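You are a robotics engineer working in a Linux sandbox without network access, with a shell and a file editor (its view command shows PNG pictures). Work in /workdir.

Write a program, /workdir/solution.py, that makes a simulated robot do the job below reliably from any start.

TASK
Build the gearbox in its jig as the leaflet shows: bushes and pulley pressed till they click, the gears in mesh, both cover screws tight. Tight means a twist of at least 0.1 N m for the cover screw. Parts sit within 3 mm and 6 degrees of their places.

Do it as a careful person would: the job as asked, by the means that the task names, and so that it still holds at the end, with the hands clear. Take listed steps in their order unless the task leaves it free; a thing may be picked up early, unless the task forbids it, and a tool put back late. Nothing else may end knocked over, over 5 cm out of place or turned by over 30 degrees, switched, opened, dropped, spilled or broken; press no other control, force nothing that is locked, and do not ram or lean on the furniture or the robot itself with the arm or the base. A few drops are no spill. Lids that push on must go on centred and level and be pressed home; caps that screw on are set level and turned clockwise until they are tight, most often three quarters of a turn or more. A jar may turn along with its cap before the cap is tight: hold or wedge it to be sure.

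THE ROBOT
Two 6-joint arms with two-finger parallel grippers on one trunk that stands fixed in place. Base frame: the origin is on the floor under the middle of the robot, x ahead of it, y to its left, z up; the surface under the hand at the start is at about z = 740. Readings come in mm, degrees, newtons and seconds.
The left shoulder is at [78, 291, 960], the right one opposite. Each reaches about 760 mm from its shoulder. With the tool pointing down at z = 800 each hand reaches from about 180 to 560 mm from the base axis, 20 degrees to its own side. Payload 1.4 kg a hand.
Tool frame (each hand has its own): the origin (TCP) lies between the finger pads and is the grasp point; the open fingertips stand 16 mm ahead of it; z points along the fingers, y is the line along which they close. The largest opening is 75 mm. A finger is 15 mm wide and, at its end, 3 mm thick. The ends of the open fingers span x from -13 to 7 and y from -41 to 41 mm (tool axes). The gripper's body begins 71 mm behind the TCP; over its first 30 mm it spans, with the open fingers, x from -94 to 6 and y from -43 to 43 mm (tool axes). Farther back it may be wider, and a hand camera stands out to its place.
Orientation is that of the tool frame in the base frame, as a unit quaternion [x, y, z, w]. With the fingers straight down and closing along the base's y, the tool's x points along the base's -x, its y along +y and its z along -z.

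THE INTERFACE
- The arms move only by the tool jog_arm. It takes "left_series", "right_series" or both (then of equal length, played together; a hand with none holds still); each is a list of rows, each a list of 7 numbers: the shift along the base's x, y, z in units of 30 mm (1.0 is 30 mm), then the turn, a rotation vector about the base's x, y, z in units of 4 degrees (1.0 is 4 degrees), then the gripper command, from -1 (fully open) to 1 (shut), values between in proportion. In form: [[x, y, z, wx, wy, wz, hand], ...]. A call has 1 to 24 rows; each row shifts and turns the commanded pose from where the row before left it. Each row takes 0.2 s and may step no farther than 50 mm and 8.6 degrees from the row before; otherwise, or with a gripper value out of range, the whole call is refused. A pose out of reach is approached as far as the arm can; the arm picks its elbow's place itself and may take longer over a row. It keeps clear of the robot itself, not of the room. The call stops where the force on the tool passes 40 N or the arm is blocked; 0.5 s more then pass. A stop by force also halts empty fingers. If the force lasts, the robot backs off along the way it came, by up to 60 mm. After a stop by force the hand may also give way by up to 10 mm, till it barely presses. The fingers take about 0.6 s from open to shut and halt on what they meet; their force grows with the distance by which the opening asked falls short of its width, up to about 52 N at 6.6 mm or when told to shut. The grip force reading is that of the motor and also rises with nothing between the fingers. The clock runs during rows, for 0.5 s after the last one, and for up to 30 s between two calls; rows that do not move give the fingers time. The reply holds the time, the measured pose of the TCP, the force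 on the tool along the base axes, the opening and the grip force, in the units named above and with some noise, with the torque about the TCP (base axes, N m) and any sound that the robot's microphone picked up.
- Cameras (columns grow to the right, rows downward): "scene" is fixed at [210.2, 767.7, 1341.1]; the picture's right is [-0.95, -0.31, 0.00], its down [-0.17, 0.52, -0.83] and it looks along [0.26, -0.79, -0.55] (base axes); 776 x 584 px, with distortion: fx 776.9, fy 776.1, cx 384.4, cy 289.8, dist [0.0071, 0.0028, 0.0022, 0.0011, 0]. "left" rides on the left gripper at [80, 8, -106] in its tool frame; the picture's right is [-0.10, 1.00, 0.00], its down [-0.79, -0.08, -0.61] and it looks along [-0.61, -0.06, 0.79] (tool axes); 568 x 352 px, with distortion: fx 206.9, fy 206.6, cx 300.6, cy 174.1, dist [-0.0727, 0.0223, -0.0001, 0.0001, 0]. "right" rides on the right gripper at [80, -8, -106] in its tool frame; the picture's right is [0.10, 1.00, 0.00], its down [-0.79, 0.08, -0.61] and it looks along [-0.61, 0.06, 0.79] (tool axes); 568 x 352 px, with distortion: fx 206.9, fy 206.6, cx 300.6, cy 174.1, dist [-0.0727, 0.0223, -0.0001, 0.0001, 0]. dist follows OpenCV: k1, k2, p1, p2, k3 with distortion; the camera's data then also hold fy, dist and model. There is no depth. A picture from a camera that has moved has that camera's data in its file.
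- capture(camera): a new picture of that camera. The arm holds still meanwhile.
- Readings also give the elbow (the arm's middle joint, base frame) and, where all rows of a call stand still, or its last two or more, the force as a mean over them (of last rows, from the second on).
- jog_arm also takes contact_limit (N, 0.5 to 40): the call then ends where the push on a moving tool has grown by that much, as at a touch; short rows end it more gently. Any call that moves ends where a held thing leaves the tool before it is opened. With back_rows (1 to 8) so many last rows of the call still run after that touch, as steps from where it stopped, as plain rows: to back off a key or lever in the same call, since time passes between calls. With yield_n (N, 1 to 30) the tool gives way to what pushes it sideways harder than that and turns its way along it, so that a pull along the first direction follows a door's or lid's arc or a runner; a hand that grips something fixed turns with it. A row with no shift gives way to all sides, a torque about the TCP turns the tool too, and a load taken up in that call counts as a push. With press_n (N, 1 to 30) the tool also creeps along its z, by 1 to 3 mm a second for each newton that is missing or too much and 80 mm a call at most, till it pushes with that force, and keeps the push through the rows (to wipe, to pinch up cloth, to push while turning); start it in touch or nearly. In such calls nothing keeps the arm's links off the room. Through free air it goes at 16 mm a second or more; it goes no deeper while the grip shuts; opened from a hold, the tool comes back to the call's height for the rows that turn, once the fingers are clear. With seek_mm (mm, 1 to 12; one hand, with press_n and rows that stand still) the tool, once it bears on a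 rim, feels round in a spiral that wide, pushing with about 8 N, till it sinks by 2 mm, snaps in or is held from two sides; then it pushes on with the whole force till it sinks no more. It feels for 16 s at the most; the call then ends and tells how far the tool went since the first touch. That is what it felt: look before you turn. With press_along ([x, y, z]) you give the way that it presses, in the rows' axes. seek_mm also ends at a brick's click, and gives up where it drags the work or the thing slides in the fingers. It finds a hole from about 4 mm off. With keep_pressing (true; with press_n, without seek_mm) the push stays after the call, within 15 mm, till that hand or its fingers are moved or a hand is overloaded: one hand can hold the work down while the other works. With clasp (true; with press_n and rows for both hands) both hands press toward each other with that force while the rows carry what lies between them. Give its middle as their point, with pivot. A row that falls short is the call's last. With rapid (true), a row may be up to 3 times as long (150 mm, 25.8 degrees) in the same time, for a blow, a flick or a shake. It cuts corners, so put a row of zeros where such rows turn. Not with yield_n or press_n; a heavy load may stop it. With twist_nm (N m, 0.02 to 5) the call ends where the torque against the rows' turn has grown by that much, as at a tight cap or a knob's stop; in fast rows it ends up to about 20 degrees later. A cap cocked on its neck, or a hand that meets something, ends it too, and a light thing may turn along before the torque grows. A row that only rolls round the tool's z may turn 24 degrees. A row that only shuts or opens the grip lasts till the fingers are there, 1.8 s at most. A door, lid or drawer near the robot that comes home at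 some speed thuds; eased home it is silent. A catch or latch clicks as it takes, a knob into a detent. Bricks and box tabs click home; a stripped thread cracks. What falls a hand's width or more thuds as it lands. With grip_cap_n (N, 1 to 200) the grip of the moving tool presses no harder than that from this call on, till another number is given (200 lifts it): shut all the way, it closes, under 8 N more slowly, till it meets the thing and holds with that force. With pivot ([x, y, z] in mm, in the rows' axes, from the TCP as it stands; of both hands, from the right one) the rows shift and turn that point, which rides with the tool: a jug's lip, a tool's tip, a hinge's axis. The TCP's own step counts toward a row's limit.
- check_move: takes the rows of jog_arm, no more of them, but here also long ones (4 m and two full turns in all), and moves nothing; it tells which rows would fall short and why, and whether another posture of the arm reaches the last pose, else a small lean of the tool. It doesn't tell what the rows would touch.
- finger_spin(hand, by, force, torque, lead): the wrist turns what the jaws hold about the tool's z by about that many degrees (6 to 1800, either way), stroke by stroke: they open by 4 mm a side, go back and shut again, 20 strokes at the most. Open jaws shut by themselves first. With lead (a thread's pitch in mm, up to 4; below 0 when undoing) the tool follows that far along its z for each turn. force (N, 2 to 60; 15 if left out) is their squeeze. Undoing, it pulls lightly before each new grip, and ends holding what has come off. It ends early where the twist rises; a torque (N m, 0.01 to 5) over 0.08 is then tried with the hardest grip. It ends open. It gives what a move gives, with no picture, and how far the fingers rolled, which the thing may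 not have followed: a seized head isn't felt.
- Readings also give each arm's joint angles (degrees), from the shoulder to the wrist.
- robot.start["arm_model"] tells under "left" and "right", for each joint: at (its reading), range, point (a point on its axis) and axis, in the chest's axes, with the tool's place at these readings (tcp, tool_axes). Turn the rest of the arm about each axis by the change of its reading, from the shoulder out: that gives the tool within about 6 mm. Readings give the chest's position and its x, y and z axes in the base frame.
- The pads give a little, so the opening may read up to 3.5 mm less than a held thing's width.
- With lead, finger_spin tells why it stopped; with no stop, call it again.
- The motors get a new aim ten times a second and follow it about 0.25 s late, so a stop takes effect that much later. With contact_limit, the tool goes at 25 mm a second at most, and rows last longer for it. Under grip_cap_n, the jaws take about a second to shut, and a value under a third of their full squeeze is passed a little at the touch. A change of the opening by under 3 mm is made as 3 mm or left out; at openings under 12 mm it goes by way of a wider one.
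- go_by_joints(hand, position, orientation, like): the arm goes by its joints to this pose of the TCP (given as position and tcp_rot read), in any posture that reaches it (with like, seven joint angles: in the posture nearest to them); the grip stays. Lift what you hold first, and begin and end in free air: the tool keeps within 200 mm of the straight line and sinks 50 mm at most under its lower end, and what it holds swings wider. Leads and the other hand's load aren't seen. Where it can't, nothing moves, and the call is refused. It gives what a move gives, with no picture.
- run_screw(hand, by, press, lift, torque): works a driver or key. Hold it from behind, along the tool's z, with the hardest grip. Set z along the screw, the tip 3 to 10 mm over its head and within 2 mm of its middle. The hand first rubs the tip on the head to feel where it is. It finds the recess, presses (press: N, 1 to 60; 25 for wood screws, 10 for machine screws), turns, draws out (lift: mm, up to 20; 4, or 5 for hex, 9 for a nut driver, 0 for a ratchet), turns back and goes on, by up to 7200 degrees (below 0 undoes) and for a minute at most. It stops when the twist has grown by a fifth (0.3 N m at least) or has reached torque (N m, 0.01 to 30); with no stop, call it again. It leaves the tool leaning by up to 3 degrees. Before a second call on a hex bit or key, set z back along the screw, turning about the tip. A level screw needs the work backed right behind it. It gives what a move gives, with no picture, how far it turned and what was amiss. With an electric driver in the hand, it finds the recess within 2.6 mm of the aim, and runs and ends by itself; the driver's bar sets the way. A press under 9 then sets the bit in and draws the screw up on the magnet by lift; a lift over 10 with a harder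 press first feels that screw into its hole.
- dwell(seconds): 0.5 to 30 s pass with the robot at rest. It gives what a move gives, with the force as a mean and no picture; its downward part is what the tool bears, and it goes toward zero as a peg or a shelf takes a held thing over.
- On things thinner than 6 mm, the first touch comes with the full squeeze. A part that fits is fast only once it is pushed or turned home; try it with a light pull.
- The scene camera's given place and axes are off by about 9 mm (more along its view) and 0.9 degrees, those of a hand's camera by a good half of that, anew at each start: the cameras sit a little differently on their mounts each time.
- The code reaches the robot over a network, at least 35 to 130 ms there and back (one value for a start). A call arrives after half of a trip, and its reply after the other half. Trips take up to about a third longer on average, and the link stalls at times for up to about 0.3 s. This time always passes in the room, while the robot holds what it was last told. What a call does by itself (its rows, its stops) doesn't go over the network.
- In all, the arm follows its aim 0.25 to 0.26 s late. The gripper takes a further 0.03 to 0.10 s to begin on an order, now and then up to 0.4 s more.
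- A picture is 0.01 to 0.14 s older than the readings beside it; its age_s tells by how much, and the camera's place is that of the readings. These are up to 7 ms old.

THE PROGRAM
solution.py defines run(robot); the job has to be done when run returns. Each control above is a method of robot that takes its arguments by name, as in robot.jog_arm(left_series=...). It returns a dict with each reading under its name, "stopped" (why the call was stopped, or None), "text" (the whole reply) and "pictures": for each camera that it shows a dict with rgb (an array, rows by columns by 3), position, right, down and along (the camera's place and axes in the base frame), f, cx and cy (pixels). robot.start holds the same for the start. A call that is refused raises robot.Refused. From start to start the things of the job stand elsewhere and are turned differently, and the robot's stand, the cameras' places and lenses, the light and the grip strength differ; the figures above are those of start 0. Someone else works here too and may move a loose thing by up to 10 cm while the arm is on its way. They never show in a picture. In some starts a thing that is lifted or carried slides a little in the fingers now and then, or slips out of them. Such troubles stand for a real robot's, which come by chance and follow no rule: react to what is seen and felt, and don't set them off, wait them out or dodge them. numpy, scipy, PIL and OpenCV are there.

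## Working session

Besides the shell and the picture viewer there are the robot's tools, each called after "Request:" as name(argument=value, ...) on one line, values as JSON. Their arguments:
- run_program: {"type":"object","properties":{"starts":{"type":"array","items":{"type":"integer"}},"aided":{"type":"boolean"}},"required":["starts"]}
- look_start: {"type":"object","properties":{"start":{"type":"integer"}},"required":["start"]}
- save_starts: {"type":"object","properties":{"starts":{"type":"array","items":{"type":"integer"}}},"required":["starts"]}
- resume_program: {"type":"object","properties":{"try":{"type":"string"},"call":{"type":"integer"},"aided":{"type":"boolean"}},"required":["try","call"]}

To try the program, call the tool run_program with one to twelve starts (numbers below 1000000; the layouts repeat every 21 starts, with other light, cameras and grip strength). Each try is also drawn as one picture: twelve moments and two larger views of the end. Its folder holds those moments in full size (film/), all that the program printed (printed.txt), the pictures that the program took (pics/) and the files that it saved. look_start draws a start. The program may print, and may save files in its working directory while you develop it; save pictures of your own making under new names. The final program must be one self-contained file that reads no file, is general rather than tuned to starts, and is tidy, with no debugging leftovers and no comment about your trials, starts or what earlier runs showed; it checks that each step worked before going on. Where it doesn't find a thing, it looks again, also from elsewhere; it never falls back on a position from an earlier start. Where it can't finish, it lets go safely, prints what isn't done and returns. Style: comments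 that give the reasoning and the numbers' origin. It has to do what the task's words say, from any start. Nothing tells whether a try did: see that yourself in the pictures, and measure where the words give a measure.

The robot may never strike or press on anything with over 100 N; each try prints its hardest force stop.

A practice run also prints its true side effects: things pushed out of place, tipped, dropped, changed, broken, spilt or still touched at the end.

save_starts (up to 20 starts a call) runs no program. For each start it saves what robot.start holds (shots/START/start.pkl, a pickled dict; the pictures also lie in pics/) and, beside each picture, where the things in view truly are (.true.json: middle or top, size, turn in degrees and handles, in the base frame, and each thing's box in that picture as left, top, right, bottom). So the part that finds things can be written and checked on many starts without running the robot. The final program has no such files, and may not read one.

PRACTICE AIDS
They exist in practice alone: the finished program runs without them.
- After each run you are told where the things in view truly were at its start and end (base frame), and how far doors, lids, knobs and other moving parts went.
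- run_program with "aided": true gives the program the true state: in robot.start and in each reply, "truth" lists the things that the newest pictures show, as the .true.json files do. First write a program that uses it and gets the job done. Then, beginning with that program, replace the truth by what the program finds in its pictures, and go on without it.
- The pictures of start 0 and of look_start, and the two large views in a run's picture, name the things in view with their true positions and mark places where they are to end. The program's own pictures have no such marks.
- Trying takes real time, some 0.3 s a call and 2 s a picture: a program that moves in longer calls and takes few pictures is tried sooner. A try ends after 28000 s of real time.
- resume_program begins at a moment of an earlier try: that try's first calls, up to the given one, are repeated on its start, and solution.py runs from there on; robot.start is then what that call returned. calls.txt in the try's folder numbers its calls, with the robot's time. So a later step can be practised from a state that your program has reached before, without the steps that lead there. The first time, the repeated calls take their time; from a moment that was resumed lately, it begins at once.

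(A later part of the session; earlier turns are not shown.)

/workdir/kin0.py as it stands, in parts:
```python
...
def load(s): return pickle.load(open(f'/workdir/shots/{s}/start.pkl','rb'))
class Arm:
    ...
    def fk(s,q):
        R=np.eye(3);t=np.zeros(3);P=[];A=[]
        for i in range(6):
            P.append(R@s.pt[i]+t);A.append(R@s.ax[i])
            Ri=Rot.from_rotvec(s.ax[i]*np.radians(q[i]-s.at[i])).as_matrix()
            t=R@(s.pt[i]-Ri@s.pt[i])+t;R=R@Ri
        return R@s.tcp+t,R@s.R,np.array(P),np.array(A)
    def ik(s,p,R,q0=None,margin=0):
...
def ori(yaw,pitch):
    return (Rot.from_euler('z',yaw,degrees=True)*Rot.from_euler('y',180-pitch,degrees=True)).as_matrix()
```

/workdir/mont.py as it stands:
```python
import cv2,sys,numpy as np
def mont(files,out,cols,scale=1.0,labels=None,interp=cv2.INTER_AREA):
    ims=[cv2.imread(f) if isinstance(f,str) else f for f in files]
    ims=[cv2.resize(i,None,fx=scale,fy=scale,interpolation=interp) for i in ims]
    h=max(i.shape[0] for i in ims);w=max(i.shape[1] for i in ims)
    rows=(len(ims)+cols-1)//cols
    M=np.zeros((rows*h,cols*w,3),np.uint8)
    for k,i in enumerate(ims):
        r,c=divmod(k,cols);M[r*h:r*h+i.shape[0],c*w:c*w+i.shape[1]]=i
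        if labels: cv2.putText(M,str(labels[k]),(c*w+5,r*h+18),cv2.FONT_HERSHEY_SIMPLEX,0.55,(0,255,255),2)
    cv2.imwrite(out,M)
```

View /workdir/v/a.png

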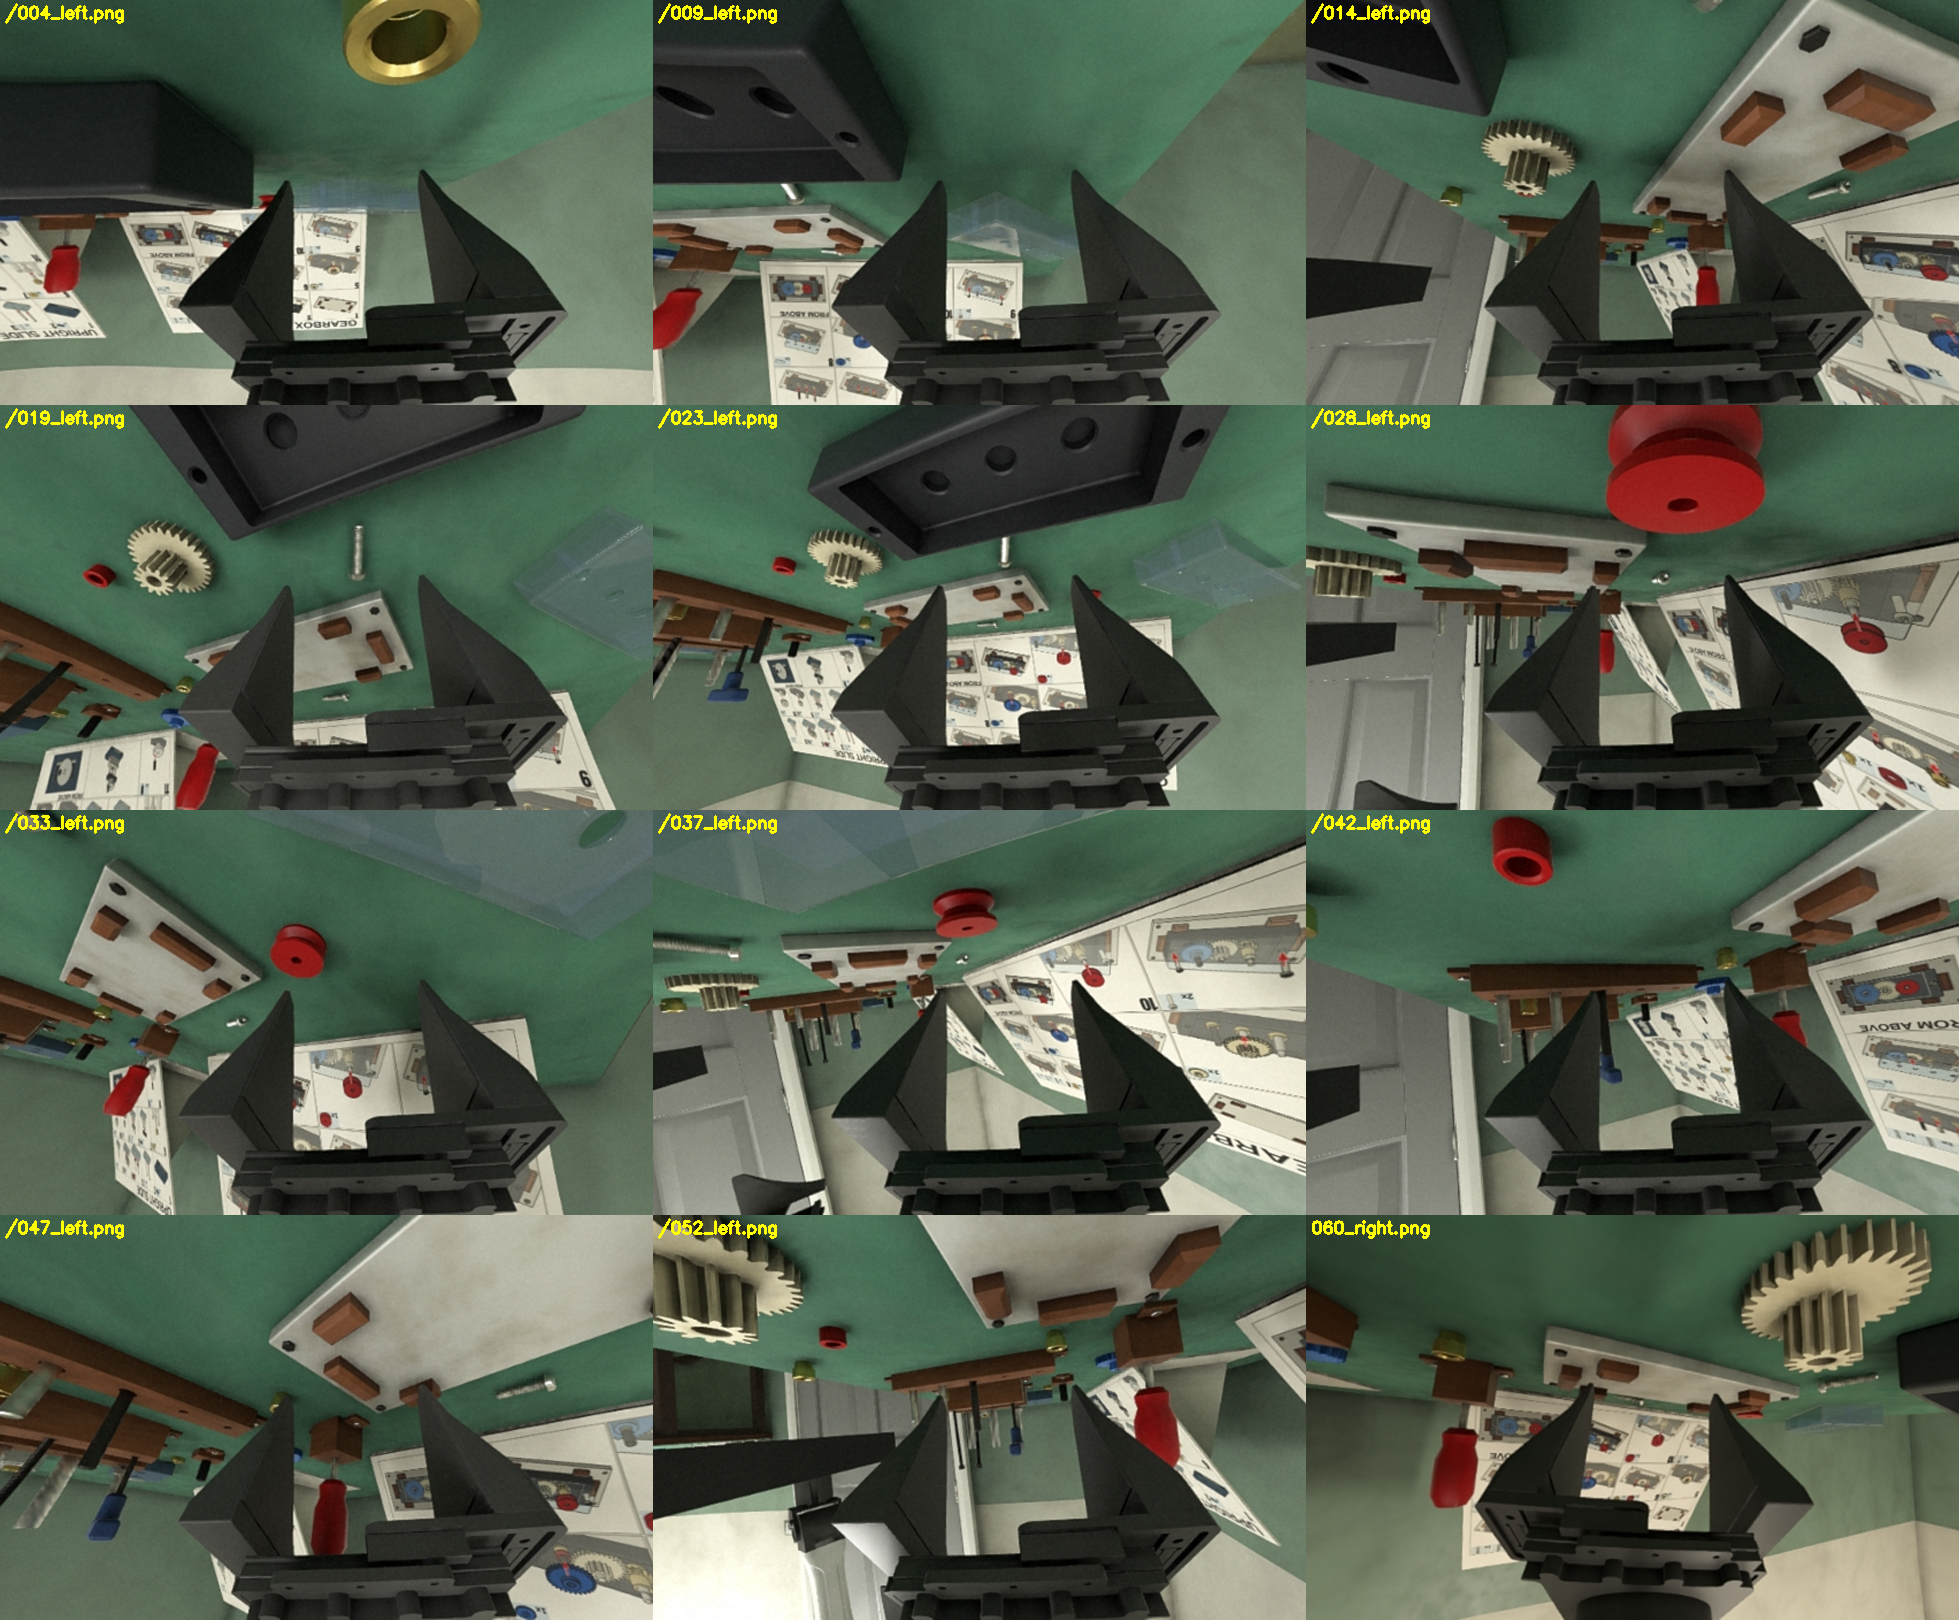

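View /workdir/v/b.png

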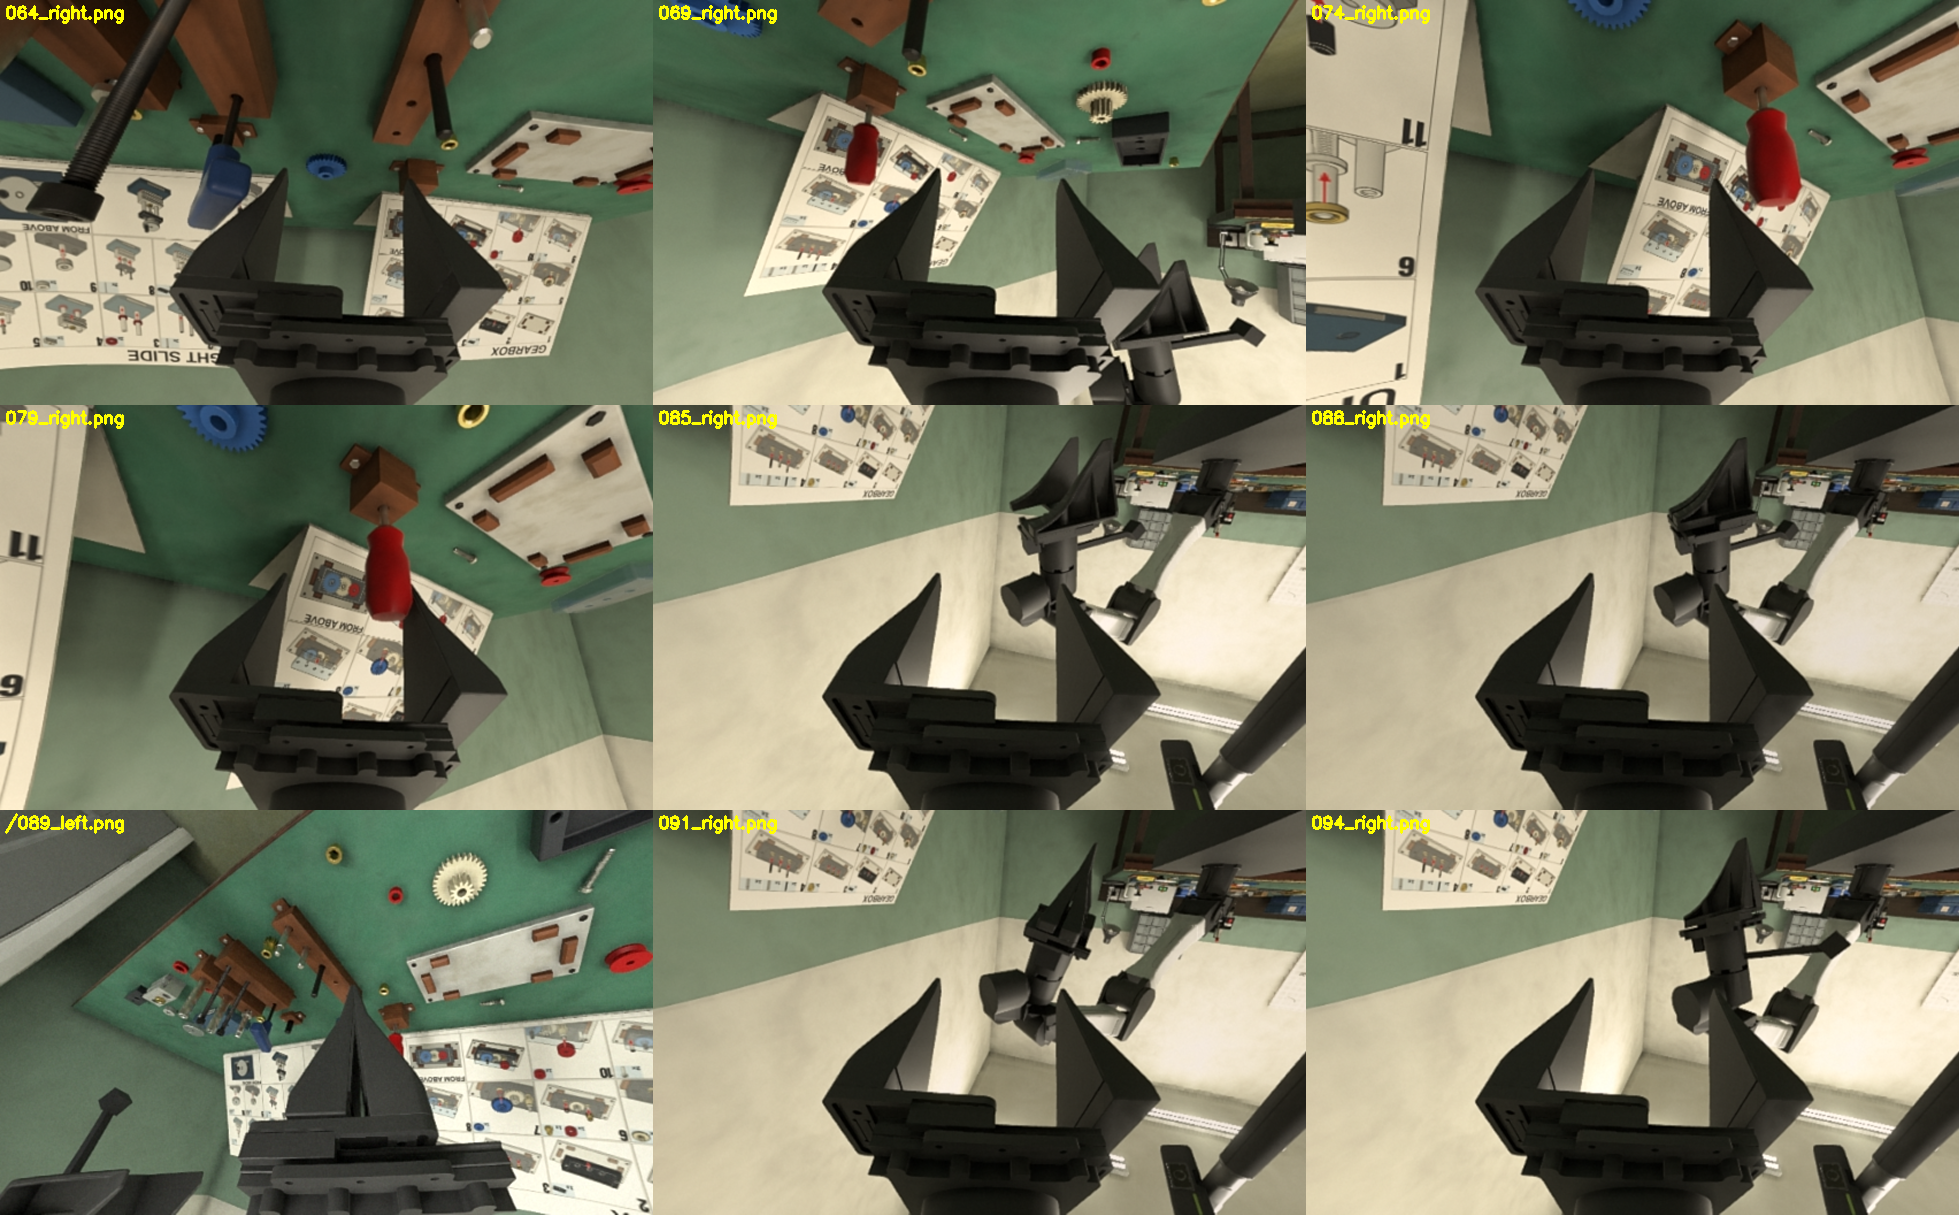

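```bash
cd /workdir
cat > m0.py <<'E'
import numpy as np,cv2,json,pickle
from scipy.spatial.transform import Rotation as Rot
def loadpic(path):
    d=json.load(open(path.replace('.png','.json'))); d['rgb']=cv2.imread(path)[:,:,::-1].copy(); return d
def K(p): return np.array([[p['f'],0,p['cx']],[0,p['fy'],p['cy']],[0,0,1.]])
def pnp(p,pts):
    X=np.array([a for a,b in pts],float);u=np.array([b for a,b in pts],float)
    R=np.array([p['right'],p['down'],p['along']]);t=-R@np.array(p['position'])
    ok,r,t=cv2.solvePnP(X,u,K(p),np.array(p['dist'],float),cv2.Rodrigues(R)[0],t.reshape(3,1).copy(),True)
    R2=cv2.Rodrigues(r)[0];c=-R2.T@t.ravel()
    e=cv2.projectPoints(X,r,t,K(p),np.array(p['dist'],float))[0][:,0]-u
    print('pos',(c-p['position']).round(1),'rot',Rot.from_matrix(R2.T@R).as_rotvec(degrees=True).round(1),'rms',e.std().round(2))
    return R2,c
def back(p,R,c,uv,z):
    x,y=cv2.undistortPoints(np.float64([[uv]]),K(p),np.array(p['dist'],float))[0,0]
    r=R.T@[x,y,1];return (c+r*(z-c[2])/r[2]).round(1)
if __name__=='__main__':
    p=loadpic('runs/005_start0/pics/002_left.png')
    f=lambda u,v:((u+.5)/1.7-.5,(v+.5)/1.7-.5)
    R,c=pnp(p,[((347,279,754),f(691,103)),((338,-68,754),f(189,122)),((534,-105,754),f(254,344)),((403,-34,749),f(273,207)),((415,25,766),f(338,224)),((584,177,754),f(542,375)),((612,-216,757),f(196,397))])
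    for n,uv,z in [('jig',(289,303),748),('jig',(494,297),748),('jig',(499,378),748),('hole',(418,179),766),('hole',(605,182),766),('h',(468,174),750),('h',(511,175),750),('h',(555,176),750),('in',(427,142),766),('in',(599,143),766),('in',(595,217),766),('in',(433,215),766)]: print(n,back(p,R,c,f(*uv),z))
    p=loadpic('runs/005_start0/pics/004_left.png')
    f=lambda u,v:((u-966+.5)/1.7-.5,(v+.5)/1.7-.5)
    R,c=pnp(p,[((338,-68,754),f(1206,150)),((403,-34,749),f(1322,210)),((415,25,766),f(1399,194)),((584,177,754),f(1702,292)),((626,36,744),f(1546,380)),((457,132,744),f(1591,164)),((415,-160,790),f(1181,325))])
    for n,uv,z in [('jig',(1614,214),748),('jig',(1441,388),748),('bolt',(1606,229),749),('bolt',(1443,382),749),('blk',(1562,257),754),('blk',(1426,313),754),('blk',(1424,352),754),('blk',(1471,371),754),('hole',(1479,83),766)]: print(n,back(p,R,c,f(*uv),z))
E
python3 m0.py
cat > crop.py <<'E'
import cv2,sys,numpy as np
from mont import mont
def crop(f,cx,cy,w,h,s):
    im=cv2.imread(f) if isinstance(f,str) else f
    M=np.float32([[s,0,-(cx-w/2)*s],[0,s,-(cy-h/2)*s]])
    return cv2.warpAffine(im,M,(int(w*s),int(h*s)),flags=cv2.INTER_CUBIC)
E
python3 -c "
from crop import *
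a='runs/005_start0/pics/';b='runs/006_start0/pics/'
ims=[crop(b+'004_left.png',358,40,130,90,3.6),crop(b+'060_right.png',125,115,65,45,7.2),crop(a+'028_right.png',92,62,78,54,6),crop(a+'028_right.png',150,130,104,72,4.5),
crop(b+'028_left.png',330,55,182,126,2.57),crop(b+'047_left.png',455,150,65,45,7.2),crop(a+'015_left.png',82,30,78,54,6),crop(b+'060_right.png',460,70,195,135,2.4),
crop(b+'014_left.png',470,85,195,135,2.4),crop(b+'088_right.png',360,70,130,90,3.6),crop(a+'015_left.png',305,130,208,144,2.25),crop(a+'028_right.png',46,207,78,54,6)]
mont(ims,'v/a.png',4)
"
```

```text
pos [ 3.5  1.3 -0.9] rot [-0.8  1.9  2.3] rms 0.63
jig [493.8 -56.4 748. ]
jig [494.8 136.6 748. ]
jig [592.9 133.9 748. ]
hole [385.7  93.2 766. ]
hole [394.  222.7 766. ]
h [387.5 126.1 750. ]
h [389.9 157.5 750. ]
h [392.1 189.5 750. ]
in [362.  103.6 766. ]
in [368.4 216.9 766. ]
in [418.9 217.3 766. ]
in [412.   99.6 766. ]
pos [6.2 0.9 0.8] rot [0.6 3.2 2.4] rms 0.78
jig [494.7 135.5 748. ]
jig [590.4 -55.7 748. ]
bolt [502.1 127.6 749. ]
bolt [583.  -48.9 749. ]
blk [505.9  94.  754. ]
blk [504.6 -16.  754. ]
blk [539.  -40.3 754. ]
blk [576.9 -15.9 754. ]
hole [386.6  92.7 766. ]
```

View /workdir/v/a.png

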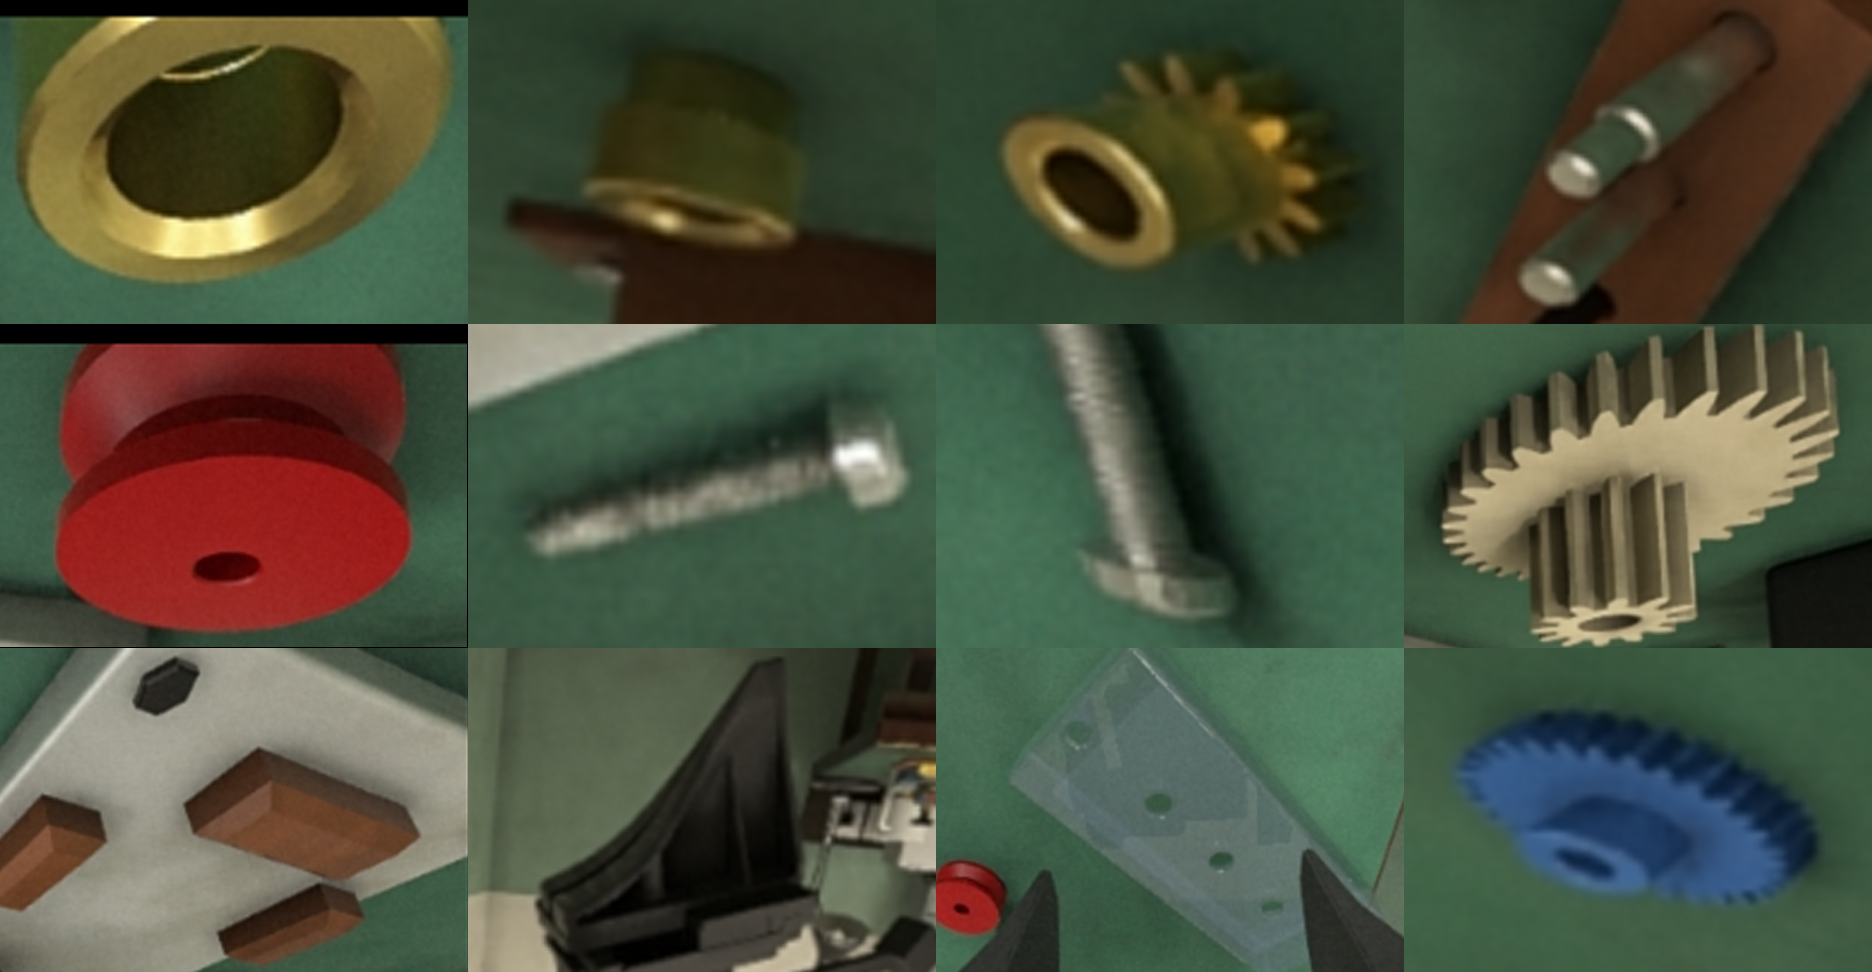

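```bash
cd /workdir
python3 - <<'E'
from kin0 import *
import time
# canonical geometry: set all joints to nominal and print
for s in (0,3):
  d=load(s)
  for side in('left','right'):
    A=Arm(d,side)
    p,R,P,X=A.fk([0,0,90,90,90,0])
    print(side,p.round(1),R.round(3).tolist());print(P.round(1).tolist(),X.round(3).tolist())
d=load(0);arms={s:Arm(d,s) for s in('left','right')}
for jig in [(590,-10),(590,-60),(590,-110),(540,-10),(540,40)]:
  for side,A in arms.items():
    sg=1 if side=='left' else -1
    out=[]
    for yaw,pitch in [(-90*sg,p) for p in(0,15,30,45,55)]+[(90*sg,p) for p in(-15,-30,-40)]:
      res=None
      for off in range(0,100,10):
        ok=True
        for z in(790,835):
          q,e=A.ik(np.array([jig[0],jig[1]+sg*off,z]),ori(yaw,pitch),[25,80,40,40,90,np.clip(-yaw*sg*0.9,-110,110)*-1],margin=1)
          if e>0.5: q,e=A.ik(np.array([jig[0],jig[1]+sg*off,z]),ori(yaw,pitch),[25,80,40,40,90,np.clip(-yaw*sg*0.9,-110,110)],margin=1)
          if e>0.5: ok=False;break
        if ok: res=off;break
      out.append(f'{yaw}/{pitch}:{res}')
    print(jig,side,' '.join(out))
E
```

```text
left [ 281.1  300.  1043.7] [[-1.0, -0.0, -0.0], [-0.0, 1.0, -0.0], [0.0, -0.0, -1.0]]
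[[60.1, 300.0, 919.1], [80.1, 299.9, 960.0], [80.1, 300.0, 1224.0], [325.1, 299.9, 1284.0], [364.6, 300.0, 1210.0], [325.1, 300.0, 1174.7]] [[0.0, 0.0, -1.0], [0.0, 1.0, 0.0], [0.0, 1.0, -0.0], [0.0, 1.0, -0.0], [1.0, -0.0, -0.0], [0.0, 0.0, 1.0]]
right [ 281.1 -300.  1043.7] [[-1.0, 0.0, -0.0], [0.0, 1.0, -0.0], [0.0, -0.0, -1.0]]
[[60.1, -300.0, 919.1], [80.1, -300.0, 960.0], [80.1, -300.0, 1224.0], [325.1, -300.0, 1284.0], [364.7, -300.0, 1210.0], [325.1, -300.0, 1174.7]] [[0.0, 0.0, 1.0], [0.0, 1.0, 0.0], [0.0, 1.0, -0.0], [0.0, 1.0, -0.0], [-1.0, 0.0, 0.0], [-0.0, -0.0, -1.0]]
left [ 281.2  300.  1043.7] [[-1.0, 0.0, -0.0], [0.0, 1.0, -0.0], [0.0, -0.0, -1.0]]
[[60.2, 300.0, 919.1], [80.2, 300.0, 960.0], [80.2, 300.0, 1224.0], [325.2, 300.0, 1284.0], [364.7, 300.0, 1210.0], [325.2, 300.0, 1174.7]] [[0.0, 0.0, -1.0], [0.0, 1.0, 0.0], [0.0, 1.0, 0.0], [0.0, 1.0, -0.0], [1.0, -0.0, -0.0], [0.0, 0.0, 1.0]]
right [ 281.2 -300.  1043.7] [[-1.0, 0.0, -0.0], [0.0, 1.0, -0.0], [0.0, -0.0, -1.0]]
[[60.2, -300.0, 919.1], [80.2, -300.0, 960.0], [80.2, -300.0, 1224.0], [325.2, -300.0, 1284.0], [364.7, -300.0, 1210.0], [325.1, -300.0, 1174.7]] [[0.0, 0.0, 1.0], [0.0, 1.0, 0.0], [0.0, 1.0, -0.0], [0.0, 1.0, -0.0], [-1.0, 0.0, 0.0], [-0.0, -0.0, -1.0]]
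(590, -10) left -90/0:None -90/15:None -90/30:None -90/45:None -90/55:10 90/-15:None 90/-30:90 90/-40:20
(590, -10) right 90/0:None 90/15:None 90/30:None 90/45:80 90/55:0 -90/-15:None -90/-30:70 -90/-40:0
(590, -60) left -90/0:None -90/15:None -90/30:None -90/45:None -90/55:60 90/-15:None 90/-30:None 90/-40:70
(590, -60) right 90/0:None 90/15:None 90/30:None 90/45:30 90/55:0 -90/-15:None -90/-30:20 -90/-40:0
(590, -110) left -90/0:None -90/15:None -90/30:None -90/45:None -90/55:None 90/-15:None 90/-30:None 90/-40:None
(590, -110) right 90/0:None 90/15:None 90/30:None 90/45:0 90/55:0 -90/-15:None -90/-30:0 -90/-40:0
(540, -10) left -90/0:None -90/15:90 -90/30:10 -90/45:0 -90/55:0 90/-15:0 90/-30:0 90/-40:0
(540, -10) right 90/0:None 90/15:70 90/30:0 90/45:0 90/55:0 -90/-15:0 -90/-30:0 -90/-40:0
(540, 40) left -90/0:None -90/15:40 -90/30:0 -90/45:0 -90/55:0 90/-15:0 90/-30:0 90/-40:0
(540, 40) right 90/0:None 90/15:None 90/30:40 90/45:0 90/55:0 -90/-15:20 -90/-30:10 -90/-40:20
```

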